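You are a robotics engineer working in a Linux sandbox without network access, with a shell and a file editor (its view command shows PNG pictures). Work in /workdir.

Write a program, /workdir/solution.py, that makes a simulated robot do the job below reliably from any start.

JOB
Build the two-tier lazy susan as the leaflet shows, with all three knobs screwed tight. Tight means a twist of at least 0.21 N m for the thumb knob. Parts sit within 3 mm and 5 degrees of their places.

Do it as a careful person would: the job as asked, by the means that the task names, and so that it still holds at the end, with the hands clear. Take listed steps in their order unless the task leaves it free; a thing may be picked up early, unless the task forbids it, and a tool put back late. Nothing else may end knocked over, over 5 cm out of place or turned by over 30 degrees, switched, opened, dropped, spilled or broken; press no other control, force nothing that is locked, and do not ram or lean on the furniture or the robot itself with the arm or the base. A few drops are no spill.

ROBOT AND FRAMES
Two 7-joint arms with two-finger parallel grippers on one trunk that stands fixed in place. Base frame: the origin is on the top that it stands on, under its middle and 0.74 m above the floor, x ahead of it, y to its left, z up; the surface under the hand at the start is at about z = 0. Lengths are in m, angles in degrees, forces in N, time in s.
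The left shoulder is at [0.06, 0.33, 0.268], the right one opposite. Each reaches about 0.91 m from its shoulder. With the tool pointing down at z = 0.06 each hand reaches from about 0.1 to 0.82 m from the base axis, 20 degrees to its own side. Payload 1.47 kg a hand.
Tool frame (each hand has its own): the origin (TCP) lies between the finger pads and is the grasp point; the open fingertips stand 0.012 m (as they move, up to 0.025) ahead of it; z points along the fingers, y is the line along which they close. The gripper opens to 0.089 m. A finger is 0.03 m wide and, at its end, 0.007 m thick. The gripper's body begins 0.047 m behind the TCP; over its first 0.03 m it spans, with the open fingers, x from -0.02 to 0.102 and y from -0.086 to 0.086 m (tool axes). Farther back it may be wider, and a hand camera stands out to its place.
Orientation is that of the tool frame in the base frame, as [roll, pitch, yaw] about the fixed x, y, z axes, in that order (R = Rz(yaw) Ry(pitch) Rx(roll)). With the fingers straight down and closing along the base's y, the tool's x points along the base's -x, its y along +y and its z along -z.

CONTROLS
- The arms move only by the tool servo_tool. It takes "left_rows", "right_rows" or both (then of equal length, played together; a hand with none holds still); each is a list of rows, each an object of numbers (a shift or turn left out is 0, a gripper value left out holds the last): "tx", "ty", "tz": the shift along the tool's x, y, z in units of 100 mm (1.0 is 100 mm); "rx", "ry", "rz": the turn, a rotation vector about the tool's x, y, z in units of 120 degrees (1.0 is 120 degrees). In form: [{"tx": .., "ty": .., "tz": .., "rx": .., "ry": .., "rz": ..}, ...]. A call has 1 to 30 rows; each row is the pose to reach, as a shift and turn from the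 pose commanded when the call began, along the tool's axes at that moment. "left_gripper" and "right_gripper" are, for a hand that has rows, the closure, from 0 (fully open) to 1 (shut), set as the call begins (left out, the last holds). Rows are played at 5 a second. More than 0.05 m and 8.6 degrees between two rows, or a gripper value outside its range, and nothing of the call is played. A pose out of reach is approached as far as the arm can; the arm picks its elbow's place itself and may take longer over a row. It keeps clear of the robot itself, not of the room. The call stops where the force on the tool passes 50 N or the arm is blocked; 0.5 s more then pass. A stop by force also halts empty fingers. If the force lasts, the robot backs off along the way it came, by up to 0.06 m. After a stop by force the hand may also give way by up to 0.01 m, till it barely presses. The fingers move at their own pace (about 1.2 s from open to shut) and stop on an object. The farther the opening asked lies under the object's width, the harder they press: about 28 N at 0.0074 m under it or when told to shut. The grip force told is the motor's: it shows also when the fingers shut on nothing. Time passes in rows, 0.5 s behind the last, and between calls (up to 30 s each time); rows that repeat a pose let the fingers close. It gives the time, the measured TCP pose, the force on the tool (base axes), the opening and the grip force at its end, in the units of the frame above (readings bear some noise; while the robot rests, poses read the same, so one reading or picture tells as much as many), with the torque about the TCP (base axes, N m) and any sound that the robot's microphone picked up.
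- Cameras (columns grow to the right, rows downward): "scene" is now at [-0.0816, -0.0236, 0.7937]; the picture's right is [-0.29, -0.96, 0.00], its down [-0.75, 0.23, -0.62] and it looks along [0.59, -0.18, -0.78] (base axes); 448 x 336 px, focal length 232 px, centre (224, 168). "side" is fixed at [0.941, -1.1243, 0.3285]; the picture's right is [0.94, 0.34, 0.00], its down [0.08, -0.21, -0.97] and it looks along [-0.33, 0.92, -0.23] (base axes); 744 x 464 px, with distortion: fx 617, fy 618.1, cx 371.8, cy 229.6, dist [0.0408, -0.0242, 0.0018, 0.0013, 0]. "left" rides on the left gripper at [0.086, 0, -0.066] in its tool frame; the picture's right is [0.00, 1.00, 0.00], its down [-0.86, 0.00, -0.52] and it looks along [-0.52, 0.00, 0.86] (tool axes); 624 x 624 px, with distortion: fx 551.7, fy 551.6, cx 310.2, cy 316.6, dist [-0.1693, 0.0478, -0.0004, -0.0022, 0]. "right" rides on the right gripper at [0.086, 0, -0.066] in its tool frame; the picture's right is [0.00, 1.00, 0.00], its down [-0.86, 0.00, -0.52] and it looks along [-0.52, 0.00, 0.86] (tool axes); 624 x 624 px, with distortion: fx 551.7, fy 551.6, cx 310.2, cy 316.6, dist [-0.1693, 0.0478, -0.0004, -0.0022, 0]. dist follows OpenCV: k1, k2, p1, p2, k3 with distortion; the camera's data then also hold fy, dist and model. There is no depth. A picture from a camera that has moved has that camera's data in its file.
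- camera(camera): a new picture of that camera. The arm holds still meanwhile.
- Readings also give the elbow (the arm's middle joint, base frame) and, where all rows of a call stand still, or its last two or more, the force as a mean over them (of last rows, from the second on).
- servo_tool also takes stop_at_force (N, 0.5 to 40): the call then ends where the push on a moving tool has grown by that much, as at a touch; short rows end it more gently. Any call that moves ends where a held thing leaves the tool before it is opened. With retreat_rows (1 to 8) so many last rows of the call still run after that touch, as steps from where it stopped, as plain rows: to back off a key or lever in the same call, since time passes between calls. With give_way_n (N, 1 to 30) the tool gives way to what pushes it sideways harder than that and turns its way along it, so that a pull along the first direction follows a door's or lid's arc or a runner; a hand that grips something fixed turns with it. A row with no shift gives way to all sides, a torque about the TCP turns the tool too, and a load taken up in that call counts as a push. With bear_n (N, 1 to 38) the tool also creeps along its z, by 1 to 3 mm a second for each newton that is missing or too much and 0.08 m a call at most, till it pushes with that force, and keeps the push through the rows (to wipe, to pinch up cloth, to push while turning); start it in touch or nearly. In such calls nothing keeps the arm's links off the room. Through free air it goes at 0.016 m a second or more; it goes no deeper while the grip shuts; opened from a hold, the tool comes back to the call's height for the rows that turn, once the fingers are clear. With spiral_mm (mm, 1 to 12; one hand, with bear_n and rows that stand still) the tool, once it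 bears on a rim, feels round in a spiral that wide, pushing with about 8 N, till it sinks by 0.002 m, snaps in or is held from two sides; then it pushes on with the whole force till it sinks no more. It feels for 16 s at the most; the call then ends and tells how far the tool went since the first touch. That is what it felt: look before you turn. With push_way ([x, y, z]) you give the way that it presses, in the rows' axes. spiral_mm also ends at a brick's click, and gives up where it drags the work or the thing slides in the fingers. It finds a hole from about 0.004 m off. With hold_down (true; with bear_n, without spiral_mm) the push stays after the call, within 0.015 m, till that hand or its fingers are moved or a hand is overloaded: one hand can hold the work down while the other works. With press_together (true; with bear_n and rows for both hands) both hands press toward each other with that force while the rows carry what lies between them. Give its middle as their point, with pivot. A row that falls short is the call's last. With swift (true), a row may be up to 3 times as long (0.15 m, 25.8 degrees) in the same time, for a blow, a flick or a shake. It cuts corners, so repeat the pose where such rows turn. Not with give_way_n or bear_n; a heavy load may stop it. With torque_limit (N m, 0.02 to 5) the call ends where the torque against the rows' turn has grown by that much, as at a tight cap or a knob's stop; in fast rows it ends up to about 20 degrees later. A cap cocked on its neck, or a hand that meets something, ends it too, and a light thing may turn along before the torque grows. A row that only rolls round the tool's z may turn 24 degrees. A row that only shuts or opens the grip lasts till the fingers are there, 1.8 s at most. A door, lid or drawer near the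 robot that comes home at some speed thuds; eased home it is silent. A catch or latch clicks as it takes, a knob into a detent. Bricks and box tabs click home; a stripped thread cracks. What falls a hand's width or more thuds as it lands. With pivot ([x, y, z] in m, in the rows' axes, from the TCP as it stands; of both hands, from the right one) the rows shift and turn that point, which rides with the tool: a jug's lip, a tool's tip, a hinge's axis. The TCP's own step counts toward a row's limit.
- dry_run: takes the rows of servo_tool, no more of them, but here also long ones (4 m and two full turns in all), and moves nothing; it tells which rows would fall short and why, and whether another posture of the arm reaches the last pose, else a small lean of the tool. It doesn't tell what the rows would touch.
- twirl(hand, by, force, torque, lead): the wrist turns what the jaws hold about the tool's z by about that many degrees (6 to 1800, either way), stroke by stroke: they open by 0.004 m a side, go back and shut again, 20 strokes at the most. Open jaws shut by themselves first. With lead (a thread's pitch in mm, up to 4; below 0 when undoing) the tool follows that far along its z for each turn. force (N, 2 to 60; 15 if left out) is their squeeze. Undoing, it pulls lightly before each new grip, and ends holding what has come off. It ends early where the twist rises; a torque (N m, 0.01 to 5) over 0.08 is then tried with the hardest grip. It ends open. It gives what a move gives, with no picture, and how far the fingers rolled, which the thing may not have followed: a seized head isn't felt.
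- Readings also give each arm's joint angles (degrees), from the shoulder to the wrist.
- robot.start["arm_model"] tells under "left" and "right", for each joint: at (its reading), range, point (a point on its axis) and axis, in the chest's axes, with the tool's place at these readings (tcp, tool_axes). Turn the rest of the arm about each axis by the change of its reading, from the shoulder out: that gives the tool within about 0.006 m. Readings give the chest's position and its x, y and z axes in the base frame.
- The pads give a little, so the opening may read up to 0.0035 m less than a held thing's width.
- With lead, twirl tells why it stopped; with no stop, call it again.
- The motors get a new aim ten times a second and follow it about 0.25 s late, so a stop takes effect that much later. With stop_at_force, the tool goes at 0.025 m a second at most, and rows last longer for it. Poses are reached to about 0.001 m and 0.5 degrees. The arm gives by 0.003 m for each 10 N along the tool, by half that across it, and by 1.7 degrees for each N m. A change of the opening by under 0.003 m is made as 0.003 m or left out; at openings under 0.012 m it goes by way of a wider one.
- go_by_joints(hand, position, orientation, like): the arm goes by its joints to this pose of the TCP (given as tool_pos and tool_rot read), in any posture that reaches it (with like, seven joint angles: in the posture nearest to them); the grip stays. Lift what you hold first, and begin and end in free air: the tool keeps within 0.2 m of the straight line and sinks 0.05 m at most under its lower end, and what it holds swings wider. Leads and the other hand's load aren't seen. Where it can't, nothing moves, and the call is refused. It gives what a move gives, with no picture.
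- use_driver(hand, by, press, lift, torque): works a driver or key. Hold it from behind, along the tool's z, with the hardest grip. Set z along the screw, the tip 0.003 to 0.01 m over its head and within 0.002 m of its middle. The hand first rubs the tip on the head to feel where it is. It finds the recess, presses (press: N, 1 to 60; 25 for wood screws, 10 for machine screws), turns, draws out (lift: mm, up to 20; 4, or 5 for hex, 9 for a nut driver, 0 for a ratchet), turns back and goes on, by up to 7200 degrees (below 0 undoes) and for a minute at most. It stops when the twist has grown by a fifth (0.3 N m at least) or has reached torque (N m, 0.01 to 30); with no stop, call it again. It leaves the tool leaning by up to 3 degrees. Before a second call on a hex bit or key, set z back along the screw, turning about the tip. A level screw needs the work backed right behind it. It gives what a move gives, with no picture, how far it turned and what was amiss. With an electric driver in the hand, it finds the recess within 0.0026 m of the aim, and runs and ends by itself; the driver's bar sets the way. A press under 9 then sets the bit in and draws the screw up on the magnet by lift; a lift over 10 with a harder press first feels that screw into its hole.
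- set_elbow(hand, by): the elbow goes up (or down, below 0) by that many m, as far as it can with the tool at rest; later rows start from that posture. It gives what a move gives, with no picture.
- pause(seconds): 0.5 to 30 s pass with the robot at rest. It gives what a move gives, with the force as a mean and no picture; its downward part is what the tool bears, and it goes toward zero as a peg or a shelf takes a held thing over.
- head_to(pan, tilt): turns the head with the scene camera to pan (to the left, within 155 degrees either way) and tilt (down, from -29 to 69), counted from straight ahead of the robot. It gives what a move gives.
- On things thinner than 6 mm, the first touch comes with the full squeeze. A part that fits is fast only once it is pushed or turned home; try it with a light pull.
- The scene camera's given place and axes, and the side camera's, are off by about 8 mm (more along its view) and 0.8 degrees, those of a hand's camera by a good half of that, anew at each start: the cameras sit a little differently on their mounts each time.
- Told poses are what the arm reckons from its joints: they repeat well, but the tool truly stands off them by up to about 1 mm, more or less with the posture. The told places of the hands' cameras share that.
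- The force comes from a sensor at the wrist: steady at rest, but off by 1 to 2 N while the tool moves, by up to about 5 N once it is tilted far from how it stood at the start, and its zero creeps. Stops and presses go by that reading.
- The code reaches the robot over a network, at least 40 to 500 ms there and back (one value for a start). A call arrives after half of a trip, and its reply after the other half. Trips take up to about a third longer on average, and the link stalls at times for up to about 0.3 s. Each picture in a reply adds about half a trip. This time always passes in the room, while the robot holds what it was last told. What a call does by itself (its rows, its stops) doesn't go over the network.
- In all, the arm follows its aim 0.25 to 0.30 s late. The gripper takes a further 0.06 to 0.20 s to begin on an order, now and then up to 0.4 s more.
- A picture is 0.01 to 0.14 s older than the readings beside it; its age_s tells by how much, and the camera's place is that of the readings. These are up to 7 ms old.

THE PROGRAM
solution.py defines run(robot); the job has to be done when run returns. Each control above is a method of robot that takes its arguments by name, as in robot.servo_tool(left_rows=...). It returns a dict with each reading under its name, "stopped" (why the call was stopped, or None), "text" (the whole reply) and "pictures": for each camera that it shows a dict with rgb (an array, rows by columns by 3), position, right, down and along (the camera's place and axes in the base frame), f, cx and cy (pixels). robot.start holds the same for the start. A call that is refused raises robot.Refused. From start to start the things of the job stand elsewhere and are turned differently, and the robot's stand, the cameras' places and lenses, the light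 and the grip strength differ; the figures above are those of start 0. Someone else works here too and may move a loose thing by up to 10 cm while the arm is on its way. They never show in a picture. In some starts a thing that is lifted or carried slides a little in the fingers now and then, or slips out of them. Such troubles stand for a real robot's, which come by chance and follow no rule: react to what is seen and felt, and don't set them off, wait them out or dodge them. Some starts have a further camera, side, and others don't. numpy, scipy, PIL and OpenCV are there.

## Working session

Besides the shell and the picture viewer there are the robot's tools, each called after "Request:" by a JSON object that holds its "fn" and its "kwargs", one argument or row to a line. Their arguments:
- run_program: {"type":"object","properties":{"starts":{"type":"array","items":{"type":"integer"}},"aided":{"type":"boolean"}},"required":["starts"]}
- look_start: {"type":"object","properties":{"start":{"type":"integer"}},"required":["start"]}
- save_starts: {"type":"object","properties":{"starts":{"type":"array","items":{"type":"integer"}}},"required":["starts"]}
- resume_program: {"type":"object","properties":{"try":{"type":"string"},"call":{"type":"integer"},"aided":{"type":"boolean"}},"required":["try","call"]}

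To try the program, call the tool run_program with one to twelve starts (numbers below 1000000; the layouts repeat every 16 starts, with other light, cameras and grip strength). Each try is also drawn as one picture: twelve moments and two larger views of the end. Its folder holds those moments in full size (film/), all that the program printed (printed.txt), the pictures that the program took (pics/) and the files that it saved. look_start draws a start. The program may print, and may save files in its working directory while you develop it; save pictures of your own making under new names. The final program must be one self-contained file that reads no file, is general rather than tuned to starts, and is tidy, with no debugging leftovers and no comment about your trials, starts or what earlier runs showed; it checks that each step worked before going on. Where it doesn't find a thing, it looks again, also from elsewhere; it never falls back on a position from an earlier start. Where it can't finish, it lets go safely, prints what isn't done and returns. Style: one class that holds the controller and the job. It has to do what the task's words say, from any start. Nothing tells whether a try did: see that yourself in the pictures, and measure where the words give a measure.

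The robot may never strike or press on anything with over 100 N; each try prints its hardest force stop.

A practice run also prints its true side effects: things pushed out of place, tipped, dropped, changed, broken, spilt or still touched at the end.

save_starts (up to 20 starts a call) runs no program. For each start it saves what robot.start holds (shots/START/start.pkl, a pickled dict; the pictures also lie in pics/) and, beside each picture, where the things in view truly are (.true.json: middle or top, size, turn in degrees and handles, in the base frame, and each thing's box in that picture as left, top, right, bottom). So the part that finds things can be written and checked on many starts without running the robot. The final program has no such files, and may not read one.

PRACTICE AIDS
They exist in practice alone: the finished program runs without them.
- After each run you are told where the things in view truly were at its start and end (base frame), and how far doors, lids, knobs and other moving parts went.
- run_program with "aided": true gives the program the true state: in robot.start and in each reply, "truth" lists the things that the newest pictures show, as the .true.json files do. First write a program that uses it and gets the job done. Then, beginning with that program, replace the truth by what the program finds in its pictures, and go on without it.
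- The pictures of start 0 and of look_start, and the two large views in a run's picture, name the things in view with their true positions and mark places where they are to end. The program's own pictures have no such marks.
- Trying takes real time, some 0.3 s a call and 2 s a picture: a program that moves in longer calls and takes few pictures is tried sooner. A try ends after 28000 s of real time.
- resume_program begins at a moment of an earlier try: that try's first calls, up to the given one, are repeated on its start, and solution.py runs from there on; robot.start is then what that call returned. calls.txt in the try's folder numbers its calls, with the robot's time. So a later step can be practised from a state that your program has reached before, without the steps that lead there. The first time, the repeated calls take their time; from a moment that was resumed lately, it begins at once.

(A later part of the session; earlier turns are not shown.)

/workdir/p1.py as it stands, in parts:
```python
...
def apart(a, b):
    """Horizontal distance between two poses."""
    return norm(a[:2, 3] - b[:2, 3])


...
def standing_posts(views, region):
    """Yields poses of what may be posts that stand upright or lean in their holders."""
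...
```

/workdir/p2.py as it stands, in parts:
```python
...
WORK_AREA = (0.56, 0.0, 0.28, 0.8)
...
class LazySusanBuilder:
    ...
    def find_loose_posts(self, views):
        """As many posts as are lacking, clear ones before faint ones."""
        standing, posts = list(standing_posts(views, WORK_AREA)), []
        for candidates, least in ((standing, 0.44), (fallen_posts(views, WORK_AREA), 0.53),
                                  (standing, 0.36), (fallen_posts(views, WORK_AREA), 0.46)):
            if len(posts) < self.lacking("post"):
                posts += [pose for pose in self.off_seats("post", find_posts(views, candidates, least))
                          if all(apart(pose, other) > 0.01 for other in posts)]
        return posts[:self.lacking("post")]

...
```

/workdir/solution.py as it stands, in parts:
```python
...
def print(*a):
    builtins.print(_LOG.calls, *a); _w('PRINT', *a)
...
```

```bash
cd /workdir && sed -n 800,1160p p2.py
```

```text
            raise RuntimeError(f"the fingers didn't close on the {kind}")
        hold = inv(self.look().tool) @ pose
        hold = shift(y=-(hold @ plan.grasp)[1, 3]) @ hold
        if plan.width < 0.005:
            hold = shift(z=0.02) @ turn("x", np.copysign(RIM_SAG, hold[1, 3])) @ shift(z=-0.02) @ hold
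        self.load = SimpleNamespace(kind=kind, gripped=hold, hold=hold, width=self.gap, origin=pose, views=[])
        self.loose[kind] = [other for other in self.loose[kind] if other is not plan.pose]
        if kind == "knob" and self.rides(kind, pose) and self.is_fast(force):
            self.release()
            raise RuntimeError("the knob is fast on its stud")
        if self.built["lower tier"]:
            self.draw_out(apply(pose, CLOUDS[kind]) - self.axis[:3, 3])
        self.move(shift(z=0.028) @ self.tool)

    def draw_out(self, points):
        """Slides the gripped part, given by its points from the carousel's axis, out from under the lower tier."""
        radii = np.where(points[:, 2] < 0.02, norm(points[:, :2], axis=1), np.inf)
        if radii.min() < 0.1:
            self.move(shift(*points[radii.argmin(), :2] * (0.106 / radii.min() - 1), 0.001) @ self.tool)

    def holding(self):
        return self.load is not None and self.gap > self.load.width / 2

    def check_grip(self):
        if not self.holding():
            raise RuntimeError(f"the {self.load.kind} slipped out of the fingers")

    def check_load(self):
        """Makes sure that the part is still held and sees how it sits in the fingers."""
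        self.check_grip()
        load = self.load
        load.views = [*load.views[-1:], self.look()]
        load.hold = held_pose(load.views, load.kind, load.gripped)
        return load.views[-1]

    def steady_force(self):
        self.note(self.robot.pause(seconds=1))
        return np.array(self.reading[self.hand + "_wrist_force"])

    def is_fast(self, unloaded):
        """Tries the load with a light pull, and takes the pull back if its stud holds it."""
        start = self.tool
        self.move(shift(z=0.006) @ start)
        fast = norm((self.steady_force() - unloaded) / (1.6, 1.6, 0.7)) > 1
        if fast:
            self.move(start)
        return fast

    def lower_load(self, target, height):
        """Lowers the load from height onto target; returns whether it went home without catching."""
        kind = self.load.kind
        self.move(shift(z=height) @ target @ inv(self.load.hold))
        force, torque = self.steady_force(), self.torque()
        self.descend(height + 0.004)
        levered = kind == "upper tier" and norm(self.torque() - torque) > 0.22
        home = (self.tool @ self.load.hold - target)[2, 3] < CAUGHT[kind] and not levered
        return home or kind == "knob" and self.is_fast(force)

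    def release(self):
        """Opens the fingers and lifts them off the part."""
        self.check_grip()
        kind, pose = self.load.kind, self.tool @ self.load.hold
        self.loose[kind].insert(0, pose)
        self.grip(self.load.width + 0.011)
        self.load = None
        lowest = apply(self.tool, hand_points(round(self.gap, 3)))[:, 2].min()
        self.move(shift(z=apply(pose, CLOUDS[kind])[:, 2].max() + 0.015 - lowest) @ self.tool)

    def seat_load(self, target):
        """Brings the load over its seat, lines it up by sight and lowers it home."""
        kind = self.load.kind
        self.travel(shift(z=HOVER[kind]) @ target @ inv(self.load.hold))
        for dx, dy, spin in (np.multiply(nudge, sign) for nudge in NUDGES for sign in (1, -1)):
            for _ in range(3):
                target = self.sight_seat(self.check_load()) @ target
                goal = shift(z=ENTRY[kind] + 0.006) @ target @ inv(self.load.hold)
                if norm(goal[:3, 3] - self.tool[:3, 3]) < 0.002 and angle_between(goal, self.tool) < 1.5:
                    break
                self.move(goal)
            aside = shift(*self.tool[:2, :2] @ (dx * MM, dy * MM)) @ self.axis @ turn("z", spin) @ inv(self.axis)
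            if self.lower_load(aside @ target, ENTRY[kind] + 0.005):
                return self.release()
            self.move(goal)
        raise RuntimeError(f"the {kind} didn't go into its place")

    def sight_seat(self, view):
        """Measures the support past the load; returns how far it stands from where it was taken to be."""
        kind = self.load.kind
        if kind.endswith("tier"):
            return np.eye(4)
        support = SUPPORT[kind]
        before = self.axis @ SEATS[support][0]
        view = without(view, [(kind, view.tool @ self.load.hold)])
        freedom = (1, 1, 0, 0, 0, 2 * (kind != "ring"))
        pose, quality = fit([view], MODELS[support] + self.standing_on(support), before, freedom, reach=6)
        if quality < 0.3:
            raise RuntimeError(f"the {support} isn't where it was")
        self.axis = pose @ inv(SEATS[support][0])
        return pose @ inv(before)

    def set_aside(self, kind, pose, toward):
        """Moves a part to a bare spot; returns False if there is no way to."""
        plan = self.plan_aside(kind, pose, toward)
        if plan:
            self.pick(plan)
            self.put_down(plan.target)
        return plan is not None

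    def regrip(self, kind, pose):
        """Sets an awkward part aside. If fitted posts are in the way, takes one out or turns the carousel."""
        if self.set_aside(kind, pose, shift(0.5, pose[1, 3]) if tilt_of(pose) > 20 else shift(0.45)):
            return
        if kind == "post" and self.built[kind] and self.rides(kind, pose):
            fitted = self.axis @ self.built[kind].pop()
            self.loose[kind].append(fitted)
            self.set_aside(kind, fitted, shift(0.6, np.copysign(0.4, fitted[1, 3])))
        elif self.built["lower tier"] and apart(pose @ middle_of(kind), self.axis) < 0.19:
            self.turn_carousel(70)
        else:
            raise RuntimeError(f"no hand can take hold of the {kind}")

    def rides(self, kind, pose):
        """Whether a loose part lies on the carousel."""
        return apart(pose @ middle_of(kind), self.axis) < 0.093

    def put_down(self, target):
        self.travel(shift(z=0.028) @ target @ inv(self.load.hold))
        self.descend(0.042, 1.5 * MM)
        self.release()

    def turn_carousel(self, angle):
        """Pinches the top tier's rim and leads it round by angle."""
        rim = SEATS[self.top_deck()][0][2, 3] + MODELS[self.top_deck()][0].z1
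        steps = np.linspace(0, angle, 2 + int(abs(angle) / 15))
        maps = self.maps(assembly=False)
        options = []
        for hand, side, spin in product(SIDES, (1, -1), range(0, 360, 15)):
            pinch = grasp((0, 93.5 * side, rim / MM - 8), 3, spin=spin).tool
            if min(apart(pinch, station) for station in STATIONS) > 0.055:
                way = [self.axis @ turn("z", step) @ pinch for step in steps]
                options.append((max(self.strain(hand, tool, 0.02, maps) for tool in way), hand, way))
        cost, hand, way = min(options, key=lambda option: option[0])
        if cost == np.inf:
            raise RuntimeError("no hand can turn the carousel")
        self.use(hand)
        self.grip(0.018)
        self.travel(shift(z=0.025) @ way[0])
        if self.descend(0.025, 2 * MM):
            raise RuntimeError("the fingers met something above the rim")
        self.grip(0)
        self.glide([coordinates(hand, tool) for tool in way], 0.005)
        self.grip(0.016)
        moved = self.axis @ turn("z", angle) @ inv(self.axis)
        for kind, poses in self.loose.items():
            poses[:] = [moved @ pose if self.rides(kind, pose) else pose for pose in poses]
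        self.axis, self.inspector = moved @ self.axis, None
        self.move(shift(z=0.03) @ self.tool)

    def arrange(self, kind):
        """A plan for the next part of a kind, one on the carousel first; turns or regrips where needed."""
        for _ in range(8):
            poses, parts = self.loose[kind][:self.lacking(kind)], []
            for pose in [pose for pose in poses if self.rides(kind, pose)] or poses:
                maps = self.maps(but=pose)
                parts.append((pose, [take for take in self.takes(kind, pose, maps) if take[1].seats], maps))
            if not parts:
                raise RuntimeError(f"no loose {kind} was seen")
            for angle in sorted(range(-180, 180, 20), key=abs) if self.built["lower tier"] else [0]:
                seats = self.free_seats(kind, angle)
                plans = [self.plan(kind, pose, takes, seats, maps) for pose, takes, maps in parts]
                if any(plans):
                    break
            if not any(plans):
                self.regrip(kind, parts[self.surveys % len(parts)][0])
            elif angle:
                self.turn_carousel(np.clip(angle + np.copysign(20, angle), -120, 120))
            else:
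                return min(filter(None, plans), key=lambda plan: plan.cost)
        raise RuntimeError(f"the {kind} can't be brought to its place")

    def add(self, kind):
        """Puts all parts of a kind in their places and checks each by sight."""
        self.clear_space(kind)
        if self.inspector is None and (self.built["ring"] or self.surveys):
            self.use("left" if self.axis[1, 3] > -0.1 * SIDES[self.hand] else "right")
            self.inspect(kind)
        for _ in range(12):
            if not self.lacking(kind):
                return
            self.uncover_studs()
            plan = self.arrange(kind)
            known = len(self.loose[kind] + self.built[kind])
            self.use(plan.hand)
            if self.inspector == plan.hand:
                self.pick(plan)
                self.seat_load(plan.target)
            self.inspect(kind)
            if len(self.loose[kind] + self.built[kind]) < known:
                raise RuntimeError(f"a {kind} has left its place")
        raise RuntimeError(f"the {kind} doesn't stay in its place")

    def uncover_studs(self):
        """Takes off an upper tier that has missed the studs, so that they can be measured anew."""
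        for pose in self.loose["upper tier"][:1]:
            if self.rides("upper tier", pose) and self.set_aside("upper tier", pose, pose):
                self.inspector = None

    def clear_space(self, due):
        """Moves away a disc that covers its own support, and knobs that the tiers would put out of the hand's reach."""
        for kind, room in KEEP_CLEAR.get(due, {}).items():
            for pose in self.off_seats(kind, self.loose[kind][:3]):
                if apart(pose, self.axis) < room:
                    self.set_aside(kind, pose, pose)

    # ------------------------------------------------------------ screwing

    def roll(self, angle, sink=0.0, stride=23, **options):
        """Rolls the tool clockwise about its own axis; returns whether it went the whole way."""
        shares = np.linspace(0, 1, 2 + int(abs(angle) / stride))[1:]
        return self.follow([self.tool @ shift(z=sink * s) @ turn("z", angle * s) for s in shares], **options)

    def torque(self):
        return np.array(self.reading[self.hand + "_wrist_torque"])

    def knob_grip(self, knob):
        """The tool pose that takes a knob across the carousel's radius, with the wrist wound back."""
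        x, y, _ = knob[:3, 3] - self.axis[:3, 3]
        wound = bearing(self.hand, knob) + 70
        heading = wound + wrap(np.degrees(np.arctan2(y, x)) - wound, 180)
        return shift(x, y, 0.17) @ shift(*self.axis[:3, 3]) @ pointing_down(heading)

    def reach_knob(self, station):
        """Sets the open fingers of the hand that reaches it best round a knob."""
        def spare(hand, angle):
            above = self.axis @ turn("z", angle) @ STATIONS[station] @ shift(z=0.21)
            return spare_reach(hand, above @ pointing_down(0))

        hand = max(SIDES, key=lambda hand: min(spare(hand, 0), 0.03) + 0.001 * (hand == self.hand))
        if spare(hand, 0) < 0.005:
            self.turn_carousel(max((-90, -60, 60, 90), key=lambda angle: spare(hand, angle)))
        self.use(hand)
        self.inspect("knob")
        if self.lacking("knob"):
            raise RuntimeError("a knob isn't on its stud")
        self.grip(0.04)
        knob = self.axis @ self.built["knob"][station]
        self.travel(shift(z=0.036) @ self.knob_grip(knob))
        seen, _ = fit([self.look()], MODELS["knob"], knob, (0.3, 0.3, 0, 0, 0, 0), reach=6)
        self.move(shift(z=0.025) @ seen @ inv(knob) @ self.knob_grip(knob))
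        if self.descend(0.025, 2.5 * MM, 5):
            raise RuntimeError("the fingers met something above the knob")

    def grip_knob(self):
        self.grip(0)
        if abs(self.gap - 0.028) > 0.004:
            raise RuntimeError("the fingers didn't close on the knob")

    def wind_back(self, start, rest):
        """Lets go of the knob without any twist left in the frame, and rolls back to start."""
        for _ in range(10):
            if self.torque()[2] - rest < 0.045:
                break
            self.roll(-np.clip(12 * (self.torque()[2] - rest), 1, 2.5))
        self.grip(0.037)
        angle = (coordinates(self.hand, self.tool)[5] - coordinates(self.hand, start)[5]) / DEG
        self.roll(angle, self.tool[2, 3] - start[2, 3])

    def tighten(self, rest):
        """Turns the gripped knob in small steps; returns whether it is tight. Weak fingers slip short of the aim."""
        twists, levels = [0.0], [0.0] * 5
        for _ in range(26):
            self.roll(5)
            twists.append(self.torque()[2] - rest)
            levels.append(max(levels[-1], np.mean(twists[-2:])))
            slipping = levels[-1] - levels[-6] < 0.005
            if levels[-1] > (TIGHT if slipping else TIGHT_AIM):
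                return True
        return False

    def screw(self, station):
        """Runs a knob down its stud stroke by stroke, and tightens it once it is snug."""
        self.add("knob")
        self.reach_knob(station)
        start, idle = self.tool, []
        stroke = coordinates(self.hand, start)[5] / DEG - bearing(self.hand, start) + 150
        snug = False
        for _ in range(int(4500 / stroke)):
            idle.append(self.torque()[2])
            self.grip_knob()
            tight = snug and self.tighten(np.mean(idle))
            snug = not snug and not self.roll(stroke, stroke / 360 * MM, 18, torque_limit=0.08)
            self.wind_back(start, np.mean(idle))
            if tight:
                return self.move(shift(z=0.04) @ self.tool)
        raise RuntimeError("the knob didn't come tight")

    def check_knobs(self):
        """Looks whether all knobs have run down onto the tier, and screws any that hasn't."""
        self.inspect("knob")
        self.add("knob")
        for station in range(3):
            if self.rise("knob", self.axis @ self.built["knob"][station]) > THREAD_TRAVEL / 2:
                self.screw(station)

    # ------------------------------------------------------------ the job

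    def refuge(self):
        """Where to put the load down when a step has failed."""
        load, maps = self.load, self.maps()
        attitude = shift(*-load.origin[:3, 3]) @ load.origin
        for pose in self.bare_places(load.kind, [attitude] * (load.kind not in DISCS), shift(0.5, load.origin[1, 3])):
            if self.strain(self.hand, pose @ inv(load.hold), 0.04, maps) < np.inf:
                return pose
        return load.origin

    def let_go(self):
        """Puts down what is still held, opens the fingers and lifts the hand clear."""
        with suppress(RuntimeError):
            if self.holding():
                self.put_down(self.refuge())
        if self.holding():
            self.descend(0.18, 2 * MM)
        self.load = None
        self.grip(min(self.gap + 0.014, FULL_GAP))
        with suppress(RuntimeError):
            self.move(shift(z=np.clip(0.22 - self.tool[2, 3], 0.01, 0.1)) @ self.tool)

    def attempt(self, step, *arguments):
        """Tries a step several times, looking over the table anew after each failure."""
        for tried in range(8):
            try:
                if tried and self.table is not None:
                    self.survey()
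                step(*arguments)
                return True
            except (RuntimeError, self.robot.Refused) as trouble:
                print(f"Setback: {trouble}")
                self.surveys += 1
                self.inspector = None
                self.let_go()
        return False

    def build(self):
        steps = [("find the parts", self.get_ready)]
        steps += [(f"fit each {kind}", self.add, kind) for kind in GRASPS]
        steps += [(f"tighten knob {station + 1}", self.screw, station) for station in range(3)]
        steps += [("check the knobs", self.check_knobs)]
        for self.hand in SIDES:
            self.raise_elbow()
        while steps and self.attempt(*steps[0][1:]):
            steps.pop(0)
        with suppress(RuntimeError):
            self.park()
        print("Not done: " + "; ".join(step[0] for step in steps) if steps else "The lazy susan is built.")


def run(robot):
    LazySusanBuilder(robot).build()
```

```bash
cd /workdir && grep -n "def standing_posts" -A32 p1.py; grep -n "def find_posts" -A22 p1.py; sed -n 1,40p p1.py
```

```text
504:def standing_posts(views, region):
505-    """Yields poses of what may be posts that stand upright or lean in their holders."""
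506-    model, near, leans = MODELS["post"], span(3 * MM, MM), span(10 * DEG, DEG)
507-    starts = [shift(z=0.008) @ turn("z", angle) for angle in (0, 30, 60)]
508-    for spot in sweep(views, POST_END, starts, region, 2.5 * MM, 10):
509-        tops = [search(views, POST_END, spot @ turn("z", angle), (near, near, 2 * near, 0, 0, 0))
510-                for angle in range(0, 90, 15)]
511-        top = max(tops, key=lambda pose: edge_score(views, POST_END, pose))
512-        yield search(views, model, top, (0, 0, 0, leans, leans, 0), top @ POST_HEAD)
513-
514-
515-def post_heads(view, region):
516-    """Ratings and poses of what looks like the upper end of a level post, along a picture's straight edges."""
517-    parts = [POST_TOP, [solid(6, 40, 98, sides=4)._replace(footless=True), *POST_TOP]]
518-    slides = twist(grid(0.006, span(9 * MM, 1.5 * MM), np.r_[-10:44:2] * MM, 0, 0, 0))
519-    rated = []
520-    for colour, height in ((0, 0.025), (1, 0.07), (2, 0.04)):
521-        lines = cv2.createLineSegmentDetector().detect(view.rgb[..., colour].copy())[0]
522-        for ends, way in product([] if lines is None else lines.reshape(-1, 2, 2), (1, -1)):
523-            a, b = on_plane(view, ends[::way], height)
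524-            if 0.03 < norm(b - a) < 0.13 and np.all(np.abs(a[:2] - region[:2]) < region[2:]):
525-                heads = shift(*b) @ turn("yz", (90, np.arctan2(b[1] - a[1], b[0] - a[0]) / DEG)) @ slides
526-                scores = np.min([edge_scores([view], part, heads @ inv(POST_HEAD)) for part in parts], 0)
527-                rated.append((scores.max(), heads[scores.argmax()]))
528-    return [(rating, head) for kept in distinct(rated) for rating, head in rated if head is kept]
529-
530-
531-def fallen_posts(views, region):
532-    """Yields poses of what may be posts that lie or lean; the other pictures tell each one's depth and slope."""
533-    model = MODELS["post"]
534-    steps = (span(2 * MM, MM), 0, np.r_[-66:70:3] * MM, 0, span(12 * DEG, 3 * DEG), 0)
535-    heads = [(rating, head, view) for view in views for rating, head in post_heads(view, region)]
536-    for _, head, view in sorted(heads, key=lambda found: -found[0])[:24]:
556:def find_posts(views, candidates, least):
557-    """Those candidates whose match reaches least, best first."""
558-    middle = shift(z=0.06)
559-    rated = []
560-    for start in candidates:
561-        pose, quality = fit(views, MODELS["post"], start, (2, 2, 3, 1.5, 1.5, 8), start @ middle, reach=3)
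562-        match = min(quality, 1.2 * post_evidence(views, pose))
563-        if match > least:
564-            rated.append((match, levelled(pose @ middle) if tilt_of(pose) < 3.5 else pose @ middle))
565-    return [pose @ inv(middle) for pose in distinct(rated)]
566-
567-
568-def knob_overlap(views, pose):
569-    """How well a knob at pose covers a black patch in the best three pictures (0 to 1)."""
570-    shares = []
571-    for view in views:
572-        shape = silhouette(view, "knob", pose)
573-        x, y, width, height = cv2.boundingRect(shape)
574-        window = np.s_[max(y - height // 4, 0):y + height * 5 // 4, max(x - width // 4, 0):x + width * 5 // 4]
575-        shown, dark = shape[window] > view.hidden[window], dark_mask(view)[window]
576-        if shown.sum() > 0.9 * shape[window].sum():
577-            shares.append((shown & dark).sum() / (shown.sum() + (dark > shown).sum() / 2))
578-    return sum(sorted(shares)[-3:]) / np.clip(len(shares), 2, 3)
"""Builds the two-tier lazy susan: ball ring, lower tier, three posts, upper tier, three knobs.

Parts are found by fitting their edges to the hand cameras' pictures. Poses are 4 x 4
matrices in the base frame; a part's own frame has its origin at the middle of its foot.
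"""
from collections import namedtuple
from contextlib import suppress
from functools import lru_cache
from itertools import product
from types import SimpleNamespace

import cv2
import numpy as np
from numpy.linalg import inv, norm
from scipy.optimize import least_squares
from scipy.spatial import Delaunay
from scipy.spatial.transform import Rotation

MM = 0.001
DEG = np.pi / 180


# ---------------------------------------------------------------- poses

def shift(x=0.0, y=0.0, z=0.0):
    pose = np.eye(4)
    pose[:3, 3] = x, y, z
    return pose


def frame(position, rotation):
    pose = shift(*position)
    pose[:3, :3] = rotation.as_matrix()
    return pose


def turn(axis, degrees):
    return frame((0, 0, 0), Rotation.from_euler(axis, degrees, degrees=True))
```

```bash
cd /workdir && diff p2.py p2_023.py && python - <<'E'
s=open('p2.py').read()
old='''        """As many posts as are lacking, clear ones before faint ones."""
        standing, posts = list(standing_posts(views, WORK_AREA)), []
'''
new='''        """As many posts as are lacking, clear ones before faint ones. The base's centre pin is none."""
        standing = [pose for pose in standing_posts(views, WORK_AREA) if apart(pose, self.axis) > 0.01]
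        posts = []
'''
assert s.count(old)==1
open('p2.py','w').write(s.replace(old,new))
E
cat p1.py p2.py > solution.py && python -c "import solution; print('ok')" && grep -n -i -E "open\(|truth|pickle|imwrite|dbg|debug" solution.py; wc -l solution.py; sed -n 612,628p solution.py
```

```text
ok
1778 solution.py
                       grid(0, (-0.25, 0.25), (0.05, 0.08, 0.19)), grid(0, (-0.15, -0.05), 0.19)])
    places = grid(np.arange(0.15, 0.55, 0.01), span(0.4, 0.01), 0, 0, 0, span(24 * DEG, 2 * DEG))
    poses = twist(places)
    scores = np.zeros(len(poses))
    for view in views:
        teal = teal_mask(view) & (view.hidden == 0)
        for points, sign in ((drawn, 1), (blank, -1)):
            scores += sign * teal[nearest(view, project(view, apply(poses @ LEAFLET_LEAN, points)))].sum(1)
    return twist(np.average(places, 0, np.exp((scores - scores.max()) / 1.5))) if scores.max() > 10 else None


def leaflet_points(pose):
    return apply(pose @ LEAFLET_LEAN, grid(0, span(0.22, 4 * MM), np.arange(0, 0.315, 4 * MM)))


def cloth_mask(view):
    yellow = cv2.morphologyEx(colour_mask(view, (36, 70), 0.57).astype(np.uint8), cv2.MORPH_OPEN, np.ones((15, 15)))
```

Request:
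{"fn": "run_program", "kwargs": {
  "starts": [100,101,102,103,104,105,106,107,108,109,110,111]
}}

```text
start 100: the program ran to its end; ended at 1132 s after 536 calls; force stops 0; side effects: none; picture: runs/024_start100/film.png
truly, at the start (base frame, m): lazy susan base middle [0.552, -0.053, 0.021], turned -68.0 degrees; ball ring middle [0.624, 0.19, 0.014], turned 94.0 degrees; lower tier middle [0.517, -0.391, 0.021], turned -169.0 degrees; square post middle [0.624, -0.22, 0.066], turned 97.0 degrees; square post middle [0.636, -0.284, 0.066], turned 97.0 degrees; square post middle [0.643, -0.349, 0.066], turned 97.0 degrees; upper tier middle [0.487, 0.309, 0.017], turned 59.0 degrees; thumb knob middle [0.645, 0.312, 0.024], turned -86.0 degrees; thumb knob middle [0.636, 0.376, 0.024], turned -86.0 degrees; thumb knob middle [0.621, 0.083, 0.015], turned 171.0 degrees; upper tier board middle [0.533, 0.269, 0.005], turned 94.0 degrees; lazy susan leaflet middle [0.225, -0.054, 0.133], turned 94.0 degrees
truly, at the end (base frame, m): lazy susan base middle [0.552, -0.053, 0.021], turned -68.0 degrees; ball ring middle [0.553, -0.054, 0.017], turned 81.0 degrees; lower tier middle [0.552, -0.053, 0.034], turned -156.0 degrees; square post middle [0.591, 0.0, 0.083], turned 142.0 degrees; square post middle [0.578, -0.113, 0.083], turned 111.0 degrees; square post middle [0.486, -0.046, 0.083], turned 81.0 degrees; upper tier middle [0.552, -0.053, 0.134], turned 84.0 degrees; thumb knob middle [0.486, -0.046, 0.145], turned -138.0 degrees; thumb knob middle [0.591, 0.0, 0.145], turned -141.0 degrees; thumb knob middle [0.579, -0.113, 0.145], turned 173.0 degrees; lower tier board middle [0.532, -0.341, 0.011], turned 97.0 degrees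; small yellow t-shirt middle [0.302, 0.561, 0.032], its own corners (two of the hem, then the upper outer ends) [[0.381, 0.565, 0.001], [0.309, 0.557, 0.001], [0.253, 0.659, 0.001], [0.357, 0.484, 0.001]], the middle of its top edge [0.218, 0.584, 0.005], 21% lying open; upper tier board middle [0.533, 0.269, 0.005], turned 94.0 degrees
The lazy susan is built.

start 101: the program ran to its end; ended at 1216 s after 578 calls; force stops 0; side effects: none; picture: runs/024_start101/film.png
truly, at the start (base frame, m): lazy susan base middle [0.624, -0.041, 0.021], turned -81.0 degrees; ball ring middle [0.647, 0.14, 0.014], turned 93.0 degrees; lower tier middle [0.545, -0.404, 0.021], turned -157.0 degrees; square post middle [0.694, -0.216, 0.066], turned 92.0 degrees; square post middle [0.701, -0.28, 0.066], turned 92.0 degrees; square post middle [0.703, -0.345, 0.066], turned 92.0 degrees; upper tier middle [0.512, 0.26, 0.017], turned 58.0 degrees; thumb knob middle [0.689, 0.275, 0.024], turned 166.0 degrees; thumb knob middle [0.689, 0.335, 0.024], turned 120.0 degrees; thumb knob middle [0.477, 0.096, 0.024], turned -92.0 degrees; lazy susan leaflet middle [0.258, -0.118, 0.133], turned 90.0 degrees; upper tier board middle [0.557, 0.22, 0.005], turned 93.0 degrees
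truly, at the end (base frame, m): lazy susan base middle [0.624, -0.041, 0.021], turned -81.0 degrees; ball ring middle [0.625, -0.041, 0.017], turned 78.0 degrees; lower tier middle [0.624, -0.041, 0.034], turned -30.0 degrees; square post middle [0.657, 0.016, 0.083], turned 148.0 degrees; square post middle [0.558, -0.042, 0.083], turned 88.0 degrees; square post middle [0.658, -0.098, 0.083], turned 118.0 degrees; upper tier middle [0.624, -0.042, 0.134], turned -30.0 degrees; thumb knob middle [0.658, -0.099, 0.145], turned 178.0 degrees; thumb knob middle [0.657, 0.016, 0.145], turned 71.0 degrees; thumb knob middle [0.558, -0.042, 0.145], turned -126.0 degrees; small yellow t-shirt middle [0.352, 0.511, 0.032], its own corners (two of the hem, then the upper outer ends) [[0.431, 0.515, 0.001], [0.359, 0.507, 0.001], [0.303, 0.609, 0.001], [0.407, 0.434, 0.001]], the middle of its top edge [0.268, 0.534, 0.005], 21% lying open; lower tier board middle [0.593, -0.329, 0.011], turned 92.0 degrees; upper tier board middle [0.557, 0.22, 0.005], turned 93.0 degrees
Setback: the lower tier isn't where it was
The lazy susan is built.

start 102: the program ran to its end; ended at 1172 s after 535 calls; force stops 0; side effects: none; picture: runs/024_start102/film.png
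truly, at the start (base frame, m): lazy susan base middle [0.567, 0.082, 0.021], turned -76.0 degrees; ball ring middle [0.624, 0.285, 0.014], turned 90.0 degrees; lower tier middle [0.516, -0.234, 0.021], turned 109.0 degrees; square post middle [0.667, -0.108, 0.066], turned 89.0 degrees; square post middle [0.67, -0.173, 0.066], turned 89.0 degrees; square post middle [0.668, -0.238, 0.066], turned 89.0 degrees; upper tier middle [0.495, 0.413, 0.017], turned 55.0 degrees; thumb knob middle [0.653, 0.405, 0.024], turned -90.0 degrees; thumb knob middle [0.679, 0.471, 0.024], turned 1.0 degrees; thumb knob middle [0.424, 0.246, 0.024], turned -172.0 degrees; upper tier board middle [0.538, 0.37, 0.005], turned 90.0 degrees; lazy susan leaflet middle [0.216, -0.003, 0.133], turned 72.0 degrees
truly, at the end (base frame, m): lazy susan base middle [0.567, 0.082, 0.021], turned -76.0 degrees; ball ring middle [0.566, 0.082, 0.017], turned 75.0 degrees; lower tier middle [0.567, 0.082, 0.034], turned 152.0 degrees; square post middle [0.633, 0.085, 0.083], turned 90.0 degrees; square post middle [0.532, 0.138, 0.083], turned 120.0 degrees; square post middle [0.536, 0.023, 0.083], turned 150.0 degrees; upper tier middle [0.567, 0.081, 0.134], turned 33.0 degrees; thumb knob middle [0.532, 0.138, 0.145], turned -134.0 degrees; thumb knob middle [0.633, 0.085, 0.145], turned -62.0 degrees; thumb knob middle [0.536, 0.023, 0.145], turned 127.0 degrees; upper tier board middle [0.538, 0.37, 0.005], turned 90.0 degrees; small yellow t-shirt middle [0.302, 0.661, 0.032], its own corners (two of the hem, then the upper outer ends) [[0.381, 0.665, 0.001], [0.309, 0.657, 0.001], [0.253, 0.759, 0.001], [0.357, 0.584, 0.001]], the middle of its top edge [0.218, 0.684, 0.005], 21%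 lying open; lower tier board middle [0.559, -0.215, 0.011], turned 89.0 degrees
The lazy susan is built.

start 103: the program ran to its end; ended at 1379 s after 670 calls; force stops 0; side effects: none; picture: runs/024_start103/film.png
truly, at the start (base frame, m): lazy susan base middle [0.415, -0.045, 0.021], turned 101.0 degrees; ball ring middle [0.566, 0.172, 0.014], turned 89.0 degrees; lower tier middle [0.382, -0.356, 0.021], turned -93.0 degrees; square post middle [0.584, -0.203, 0.066], turned 91.0 degrees; square post middle [0.59, -0.268, 0.066], turned 91.0 degrees; square post middle [0.591, -0.333, 0.066], turned 91.0 degrees; upper tier middle [0.441, 0.303, 0.017], turned 54.0 degrees; thumb knob middle [0.599, 0.292, 0.024], turned -91.0 degrees; thumb knob middle [0.667, 0.363, 0.015], turned -107.0 degrees; thumb knob middle [0.537, 0.071, 0.015], turned -145.0 degrees; lazy susan leaflet middle [0.182, -0.003, 0.133], turned 96.0 degrees; lower tier board middle [0.481, -0.315, 0.011], turned 91.0 degrees; upper tier board middle [0.483, 0.259, 0.005], turned 89.0 degrees
truly, at the end (base frame, m): lazy susan base middle [0.415, -0.045, 0.021], turned 101.0 degrees; ball ring middle [0.415, -0.046, 0.017], turned 59.0 degrees; lower tier middle [0.415, -0.046, 0.034], turned -90.0 degrees; square post middle [0.48, -0.045, 0.083], turned 88.0 degrees; square post middle [0.382, -0.103, 0.083], turned 148.0 degrees; square post middle [0.381, 0.011, 0.083], turned 118.0 degrees; upper tier middle [0.415, -0.046, 0.134], turned 31.0 degrees; thumb knob middle [0.381, 0.011, 0.145], turned -158.0 degrees; thumb knob middle [0.382, -0.103, 0.145], turned 50.0 degrees; thumb knob middle [0.481, -0.045, 0.145], turned 108.0 degrees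; lower tier board middle [0.481, -0.315, 0.011], turned 91.0 degrees; upper tier board middle [0.483, 0.259, 0.005], turned 89.0 degrees; small yellow t-shirt middle [0.252, 0.561, 0.032], its own corners (two of the hem, then the upper outer ends) [[0.331, 0.565, 0.001], [0.259, 0.557, 0.001], [0.203, 0.659, 0.001], [0.307, 0.484, 0.001]], the middle of its top edge [0.168, 0.584, 0.005], 21% lying open
Setback: the knob isn't where it was
The lazy susan is built.

start 104: the program ran to its end; ended at 1599 s after 726 calls; force stops 0; side effects: none; picture: runs/024_start104/film.png
truly, at the start (base frame, m): lazy susan base middle [0.434, 0.021, 0.021], turned 60.0 degrees; ball ring middle [0.56, 0.225, 0.014], turned 90.0 degrees; lower tier middle [0.338, -0.34, 0.021], turned -45.0 degrees; square post middle [0.576, -0.171, 0.066], turned 88.0 degrees; square post middle [0.579, -0.236, 0.066], turned 88.0 degrees; square post middle [0.577, -0.301, 0.066], turned 88.0 degrees; upper tier middle [0.432, 0.353, 0.017], turned 55.0 degrees; thumb knob middle [0.605, 0.317, 0.024], turned -149.0 degrees; thumb knob middle [0.613, 0.449, 0.024], turned -25.0 degrees; thumb knob middle [0.391, 0.188, 0.024], turned -10.0 degrees; lower tier board middle [0.467, -0.277, 0.011], turned 88.0 degrees; upper tier board middle [0.475, 0.31, 0.005], turned 90.0 degrees; lazy susan leaflet middle [0.205, 0.02, 0.133], turned 90.0 degrees
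truly, at the end (base frame, m): lazy susan base middle [0.434, 0.021, 0.021], turned 60.0 degrees; ball ring middle [0.434, 0.021, 0.017], turned 52.0 degrees; lower tier middle [0.433, 0.021, 0.034], turned 49.0 degrees; square post middle [0.384, 0.064, 0.084], turned 137.0 degrees; square post middle [0.421, -0.043, 0.083], turned 167.0 degrees; square post middle [0.496, 0.043, 0.083], turned -163.0 degrees; upper tier middle [0.433, 0.021, 0.134], turned 50.0 degrees; thumb knob middle [0.421, -0.044, 0.145], turned -178.0 degrees; thumb knob middle [0.384, 0.064, 0.146], turned -55.0 degrees; thumb knob middle [0.496, 0.043, 0.145], turned -14.0 degrees; upper tier board middle [0.475, 0.31, 0.005], turned 90.0 degrees; lower tier board middle [0.466, -0.279, 0.011], turned 87.0 degrees; small yellow t-shirt middle [0.252, 0.611, 0.032], its own corners (two of the hem, then the upper outer ends) [[0.331, 0.615, 0.001], [0.259, 0.607, 0.001], [0.203, 0.709, 0.001], [0.307, 0.534, 0.001]], the middle of its top edge [0.168, 0.634, 0.005], 21% lying open
Setback: no loose post was seen
Setback: the knob isn't where it was
Setback: the fingers didn't close on the knob
The lazy susan is built.

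start 105: the program ran to its end; ended at 1183 s after 535 calls; force stops 0; side effects: none; picture: runs/024_start105/film.png
truly, at the start (base frame, m): lazy susan base middle [0.539, -0.042, 0.021], turned -75.0 degrees; ball ring middle [0.627, 0.193, 0.014], turned 101.0 degrees; lower tier middle [0.501, -0.367, 0.021], turned 119.0 degrees; square post middle [0.625, -0.215, 0.066], turned 99.0 degrees; square post middle [0.64, -0.278, 0.066], turned 99.0 degrees; square post middle [0.651, -0.343, 0.066], turned 99.0 degrees; upper tier middle [0.477, 0.294, 0.017], turned 66.0 degrees; thumb knob middle [0.633, 0.316, 0.024], turned -79.0 degrees; thumb knob middle [0.679, 0.38, 0.015], turned 66.0 degrees; thumb knob middle [0.519, 0.144, 0.024], turned -79.0 degrees; upper tier board middle [0.527, 0.26, 0.005], turned 101.0 degrees; lazy susan leaflet middle [0.21, -0.05, 0.133], turned 92.0 degrees; lower tier board middle [0.539, -0.341, 0.011], turned 99.0 degrees
truly, at the end (base frame, m): lazy susan base middle [0.539, -0.042, 0.021], turned -75.0 degrees; ball ring middle [0.539, -0.042, 0.017], turned 71.0 degrees; lower tier middle [0.539, -0.042, 0.034], turned -152.0 degrees; square post middle [0.57, -0.1, 0.083], turned 116.0 degrees; square post middle [0.574, 0.014, 0.083], turned 146.0 degrees; square post middle [0.473, -0.04, 0.083], turned 86.0 degrees; upper tier middle [0.539, -0.042, 0.134], turned -31.0 degrees; thumb knob middle [0.473, -0.04, 0.145], turned -144.0 degrees; thumb knob middle [0.57, -0.1, 0.145], turned -1.0 degrees; thumb knob middle [0.574, 0.014, 0.145], turned -114.0 degrees; lower tier board middle [0.539, -0.341, 0.011], turned 99.0 degrees; small yellow t-shirt middle [0.302, 0.561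, 0.032], its own corners (two of the hem, then the upper outer ends) [[0.381, 0.565, 0.001], [0.309, 0.557, 0.001], [0.253, 0.659, 0.001], [0.357, 0.484, 0.001]], the middle of its top edge [0.218, 0.584, 0.005], 21% lying open; upper tier board middle [0.527, 0.26, 0.005], turned 101.0 degrees
The lazy susan is built.

start 106: the program ran to its end; ended at 1188 s after 566 calls; force stops 0; side effects: none; picture: runs/024_start106/film.png
truly, at the start (base frame, m): lazy susan base middle [0.497, -0.088, 0.021], turned 178.0 degrees; ball ring middle [0.61, 0.075, 0.014], turned 90.0 degrees; lower tier middle [0.42, -0.476, 0.021], turned 75.0 degrees; square post middle [0.649, -0.323, 0.066], turned 86.0 degrees; square post middle [0.65, -0.388, 0.066], turned 86.0 degrees; square post middle [0.646, -0.453, 0.066], turned 86.0 degrees; upper tier middle [0.415, 0.207, 0.017], turned -2.0 degrees; thumb knob middle [0.64, 0.195, 0.024], turned -90.0 degrees; thumb knob middle [0.635, 0.26, 0.024], turned -90.0 degrees; thumb knob middle [0.613, -0.077, 0.015], turned -38.0 degrees; upper tier board middle [0.525, 0.16, 0.005], turned 90.0 degrees; lazy susan leaflet middle [0.254, -0.132, 0.133], turned 91.0 degrees; small yellow t-shirt middle [0.302, 0.461, 0.032], its own corners (two of the hem, then the upper outer ends) [[0.381, 0.465, 0.001], [0.309, 0.457, 0.001], [0.253, 0.559, 0.001], [0.357, 0.384, 0.001]], the middle of its top edge [0.218, 0.484, 0.005], 21% lying open; lower tier board middle [0.537, -0.426, 0.011], turned 86.0 degrees
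truly, at the end (base frame, m): lazy susan base middle [0.497, -0.088, 0.021], turned 178.0 degrees; ball ring middle [0.498, -0.089, 0.017], turned 78.0 degrees; lower tier middle [0.497, -0.088, 0.034], turned 132.0 degrees; square post middle [0.484, -0.024, 0.083], turned 99.0 degrees; square post middle [0.448, -0.132, 0.083], turned 129.0 degrees; square post middle [0.56, -0.109, 0.083], turned 159.0 degrees; upper tier middle [0.497, -0.089, 0.134], turned 11.0 degrees; thumb knob middle [0.448, -0.133, 0.145], turned -142.0 degrees; thumb knob middle [0.484, -0.024, 0.145], turned -145.0 degrees; thumb knob middle [0.56, -0.109, 0.145], turned 31.0 degrees; lower tier board middle [0.537, -0.425, 0.011], turned 86.0 degrees; small yellow t-shirt middle [0.302, 0.461, 0.032], its own corners (two of the hem, then the upper outer ends) [[0.381, 0.465, 0.001], [0.309, 0.457, 0.001], [0.253, 0.559, 0.001], [0.357, 0.384, 0.001]], the middle of its top edge [0.218, 0.484, 0.005], 21% lying open
The lazy susan is built.

start 107: the program ran to its end; ended at 1149 s after 576 calls; force stops 0; side effects: none; picture: runs/024_start107/film.png
truly, at the start (base frame, m): lazy susan base middle [0.565, -0.089, 0.021], turned 94.0 degrees; ball ring middle [0.653, 0.073, 0.014], turned 89.0 degrees; lower tier middle [0.59, -0.439, 0.021], turned 3.0 degrees; square post middle [0.712, -0.288, 0.066], turned 91.0 degrees; square post middle [0.718, -0.353, 0.066], turned 91.0 degrees; square post middle [0.719, -0.418, 0.066], turned 91.0 degrees; upper tier middle [0.472, 0.238, 0.017], turned -103.0 degrees; thumb knob middle [0.685, 0.193, 0.024], turned -91.0 degrees; thumb knob middle [0.633, 0.285, 0.024], turned -74.0 degrees; thumb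 knob middle [0.538, 0.047, 0.024], turned -91.0 degrees; upper tier board middle [0.569, 0.159, 0.005], turned 89.0 degrees; lazy susan leaflet middle [0.261, -0.198, 0.133], turned 101.0 degrees
truly, at the end (base frame, m): lazy susan base middle [0.565, -0.089, 0.021], turned 94.0 degrees; ball ring middle [0.565, -0.088, 0.017], turned 74.0 degrees; lower tier middle [0.565, -0.089, 0.034], turned -7.0 degrees; square post middle [0.504, -0.116, 0.083], turned 111.0 degrees; square post middle [0.573, -0.024, 0.084], turned 80.0 degrees; square post middle [0.618, -0.129, 0.083], turned 141.0 degrees; upper tier middle [0.565, -0.09, 0.134], turned -127.0 degrees; thumb knob middle [0.504, -0.116, 0.145], turned -142.0 degrees; thumb knob middle [0.617, -0.129, 0.145], turned -55.0 degrees; thumb knob middle [0.573, -0.024, 0.146], turned -151.0 degrees; lower tier board middle [0.608, -0.4, 0.011], turned 91.0 degrees; small yellow t-shirt middle [0.352, 0.461, 0.032], its own corners (two of the hem, then the upper outer ends) [[0.431, 0.465, 0.001], [0.359, 0.457, 0.001], [0.303, 0.559, 0.001], [0.407, 0.384, 0.001]], the middle of its top edge [0.268, 0.484, 0.005], 21% lying open
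The lazy susan is built.

start 108: the program ran to its end; ended at 1592 s after 775 calls; force stops 0; side effects: none; picture: runs/024_start108/film.png
truly, at the start (base frame, m): lazy susan base middle [0.469, 0.034, 0.021], turned 105.0 degrees; ball ring middle [0.606, 0.219, 0.014], turned 78.0 degrees; lower tier middle [0.437, -0.306, 0.021], turned -175.0 degrees; square post middle [0.589, -0.145, 0.066], turned 87.0 degrees; square post middle [0.591, -0.21, 0.066], turned 87.0 degrees; square post middle [0.588, -0.275, 0.066], turned 87.0 degrees; upper tier middle [0.418, 0.403, 0.017], turned -88.0 degrees; thumb knob middle [0.59, 0.345, 0.024], turned -90.0 degrees; thumb knob middle [0.559, 0.411, 0.024], turned -126.0 degrees; thumb knob middle [0.418, 0.176, 0.024], turned 125.0 degrees; lower tier board middle [0.479, -0.25, 0.011], turned 87.0 degrees; lazy susan leaflet middle [0.188, 0.046, 0.133], turned 97.0 degrees; upper tier board middle [0.475, 0.31, 0.005], turned 90.0 degrees
truly, at the end (base frame, m): lazy susan base middle [0.469, 0.034, 0.021], turned 105.0 degrees; ball ring middle [0.468, 0.034, 0.017], turned 33.0 degrees; lower tier middle [0.469, 0.033, 0.034], turned -135.0 degrees; square post middle [0.404, 0.016, 0.083], turned 103.0 degrees; square post middle [0.515, -0.014, 0.083], turned 132.0 degrees; square post middle [0.486, 0.097, 0.084], turned -18.0 degrees; upper tier middle [0.468, 0.032, 0.134], turned -135.0 degrees; thumb knob middle [0.515, -0.014, 0.145], turned -140.0 degrees; thumb knob middle [0.486, 0.096, 0.146], turned 169.0 degrees; thumb knob middle [0.404, 0.016, 0.145], turned 113.0 degrees; upper tier board middle [0.475, 0.31, 0.005], turned 90.0 degrees; lower tier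 board middle [0.479, -0.25, 0.011], turned 87.0 degrees; small yellow t-shirt middle [0.252, 0.611, 0.032], its own corners (two of the hem, then the upper outer ends) [[0.331, 0.615, 0.001], [0.259, 0.607, 0.001], [0.203, 0.709, 0.001], [0.307, 0.534, 0.001]], the middle of its top edge [0.168, 0.634, 0.005], 21% lying open
Setback: the lower tier isn't where it was
Setback: a move was cut short: stopped in row 10 (right hand): the held thing left the tool; the commanded pose is now the measured one
Setback: a move was cut short: stopped in row 5 (right hand): the held thing left the tool; the commanded pose is now the measured one
The lazy susan is built.

start 109: the program ran to its end; ended at 1431 s after 599 calls; force stops 0; side effects: none; picture: runs/024_start109/film.png
truly, at the start (base frame, m): lazy susan base middle [0.493, -0.019, 0.021], turned -60.0 degrees; ball ring middle [0.61, 0.175, 0.014], turned 90.0 degrees; lower tier middle [0.419, -0.388, 0.021], turned -62.0 degrees; square post middle [0.63, -0.21, 0.066], turned 90.0 degrees; square post middle [0.635, -0.275, 0.066], turned 90.0 degrees; square post middle [0.635, -0.34, 0.066], turned 90.0 degrees; upper tier middle [0.482, 0.303, 0.017], turned 55.0 degrees; thumb knob middle [0.662, 0.292, 0.024], turned -128.0 degrees; thumb knob middle [0.717, 0.391, 0.015], turned -167.0 degrees; thumb knob middle [0.495, 0.148, 0.024], turned -90.0 degrees; lazy susan leaflet middle [0.223, -0.002, 0.133], turned 87.0 degrees; upper tier board middle [0.525, 0.26, 0.005], turned 90.0 degrees
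truly, at the end (base frame, m): lazy susan base middle [0.493, -0.019, 0.021], turned -60.0 degrees; ball ring middle [0.493, -0.019, 0.017], turned 60.0 degrees; lower tier middle [0.492, -0.02, 0.034], turned 7.0 degrees; square post middle [0.554, -0.045, 0.083], turned 156.0 degrees; square post middle [0.484, 0.046, 0.084], turned 95.0 degrees; square post middle [0.44, -0.06, 0.083], turned 126.0 degrees; upper tier middle [0.493, -0.021, 0.134], turned 8.0 degrees; thumb knob middle [0.439, -0.061, 0.145], turned 166.0 degrees; thumb knob middle [0.554, -0.045, 0.145], turned 20.0 degrees; thumb knob middle [0.484, 0.046, 0.146], turned 170.0 degrees; lower tier board middle [0.525, -0.32, 0.011], turned 90.0 degrees; small yellow t-shirt middle [0.302, 0.561, 0.032], its own corners (two of the hem, then the upper outer ends) [[0.381, 0.565, 0.001], [0.309, 0.557, 0.001], [0.253, 0.659, 0.001], [0.357, 0.484, 0.001]], the middle of its top edge [0.218, 0.584, 0.005], 21% lying open; upper tier board middle [0.525, 0.26, 0.005], turned 90.0 degrees
The lazy susan is built.

start 110: the program ran to its end; ended at 1090 s after 547 calls; force stops 0; side effects: none; picture: runs/024_start110/film.png
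truly, at the start (base frame, m): lazy susan base middle [0.547, -0.056, 0.021], turned -97.0 degrees; ball ring middle [0.66, 0.175, 0.014], turned 90.0 degrees; lower tier middle [0.518, -0.391, 0.021], turned -138.0 degrees; square post middle [0.68, -0.21, 0.066], turned 90.0 degrees; square post middle [0.685, -0.275, 0.066], turned 90.0 degrees; square post middle [0.685, -0.34, 0.066], turned 90.0 degrees; upper tier middle [0.532, 0.303, 0.017], turned 55.0 degrees; thumb knob middle [0.69, 0.295, 0.024], turned -90.0 degrees; thumb knob middle [0.717, 0.358, 0.024], turned -169.0 degrees; thumb knob middle [0.545, 0.148, 0.024], turned -90.0 degrees; lazy susan leaflet middle [0.261, -0.065, 0.133], turned 91.0 degrees; small yellow t-shirt middle [0.352, 0.561, 0.032], its own corners (two of the hem, then the upper outer ends) [[0.431, 0.565, 0.001], [0.359, 0.557, 0.001], [0.303, 0.659, 0.001], [0.407, 0.484, 0.001]], the middle of its top edge [0.268, 0.584, 0.005], 21% lying open; lower tier board middle [0.575, -0.32, 0.011], turned 90.0 degrees
truly, at the end (base frame, m): lazy susan base middle [0.547, -0.056, 0.021], turned -97.0 degrees; ball ring middle [0.548, -0.056, 0.017], turned 77.0 degrees; lower tier middle [0.547, -0.057, 0.034], turned -74.0 degrees; square post middle [0.531, -0.121, 0.083], turned 74.0 degrees; square post middle [0.61, -0.038, 0.083], turned 104.0 degrees; square post middle [0.499, -0.011, 0.083], turned 134.0 degrees; upper tier middle [0.547, -0.057, 0.134], turned 46.0 degrees; thumb knob middle [0.61, -0.038, 0.145], turned -139.0 degrees; thumb knob middle [0.531, -0.121, 0.145], turned 128.0 degrees; thumb knob middle [0.499, -0.011, 0.145], turned -139.0 degrees; small yellow t-shirt middle [0.352, 0.561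, 0.032], its own corners (two of the hem, then the upper outer ends) [[0.431, 0.565, 0.001], [0.359, 0.557, 0.001], [0.303, 0.659, 0.001], [0.407, 0.484, 0.001]], the middle of its top edge [0.268, 0.584, 0.005], 21% lying open; lower tier board middle [0.575, -0.32, 0.011], turned 90.0 degrees; upper tier board middle [0.575, 0.26, 0.005], turned 90.0 degrees
The lazy susan is built.

start 111: the program ran to its end; ended at 1157 s after 571 calls; force stops 0; side effects: none; picture: runs/024_start111/film.png
truly, at the start (base frame, m): lazy susan base middle [0.557, -0.03, 0.021], turned -56.0 degrees; ball ring middle [0.61, 0.175, 0.014], turned 90.0 degrees; lower tier middle [0.479, -0.388, 0.021], turned 26.0 degrees; square post middle [0.642, -0.214, 0.066], turned 90.0 degrees; square post middle [0.647, -0.279, 0.066], turned 90.0 degrees; square post middle [0.647, -0.344, 0.066], turned 90.0 degrees; upper tier middle [0.482, 0.303, 0.017], turned 55.0 degrees; thumb knob middle [0.64, 0.295, 0.024], turned -90.0 degrees; thumb knob middle [0.648, 0.377, 0.024], turned -163.0 degrees; thumb knob middle [0.473, 0.124, 0.024], turned 34.0 degrees; lazy susan leaflet middle [0.202, -0.038, 0.133], turned 90.0 degrees; upper tier board middle [0.525, 0.26, 0.005], turned 90.0 degrees; lower tier board middle [0.537, -0.324, 0.011], turned 90.0 degrees
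truly, at the end (base frame, m): lazy susan base middle [0.557, -0.03, 0.021], turned -56.0 degrees; ball ring middle [0.556, -0.031, 0.017], turned 61.0 degrees; lower tier middle [0.556, -0.03, 0.034], turned 108.0 degrees; square post middle [0.57, 0.034, 0.084], turned 166.0 degrees; square post middle [0.606, -0.074, 0.083], turned 136.0 degrees; square post middle [0.494, -0.052, 0.083], turned 106.0 degrees; upper tier middle [0.556, -0.032, 0.134], turned 108.0 degrees; thumb knob middle [0.57, 0.034, 0.146], turned -135.0 degrees; thumb knob middle [0.494, -0.052, 0.145], turned 137.0 degrees; thumb knob middle [0.605, -0.075, 0.145], turned -71.0 degrees; lower tier board middle [0.537, -0.324, 0.011], turned 90.0 degrees; small yellow t-shirt middle [0.302, 0.561, 0.032], its own corners (two of the hem, then the upper outer ends) [[0.381, 0.565, 0.001], [0.309, 0.557, 0.001], [0.253, 0.659, 0.001], [0.357, 0.484, 0.001]], the middle of its top edge [0.218, 0.584, 0.005], 21% lying open; upper tier board middle [0.525, 0.26, 0.005], turned 90.0 degrees
The lazy susan is built.
```

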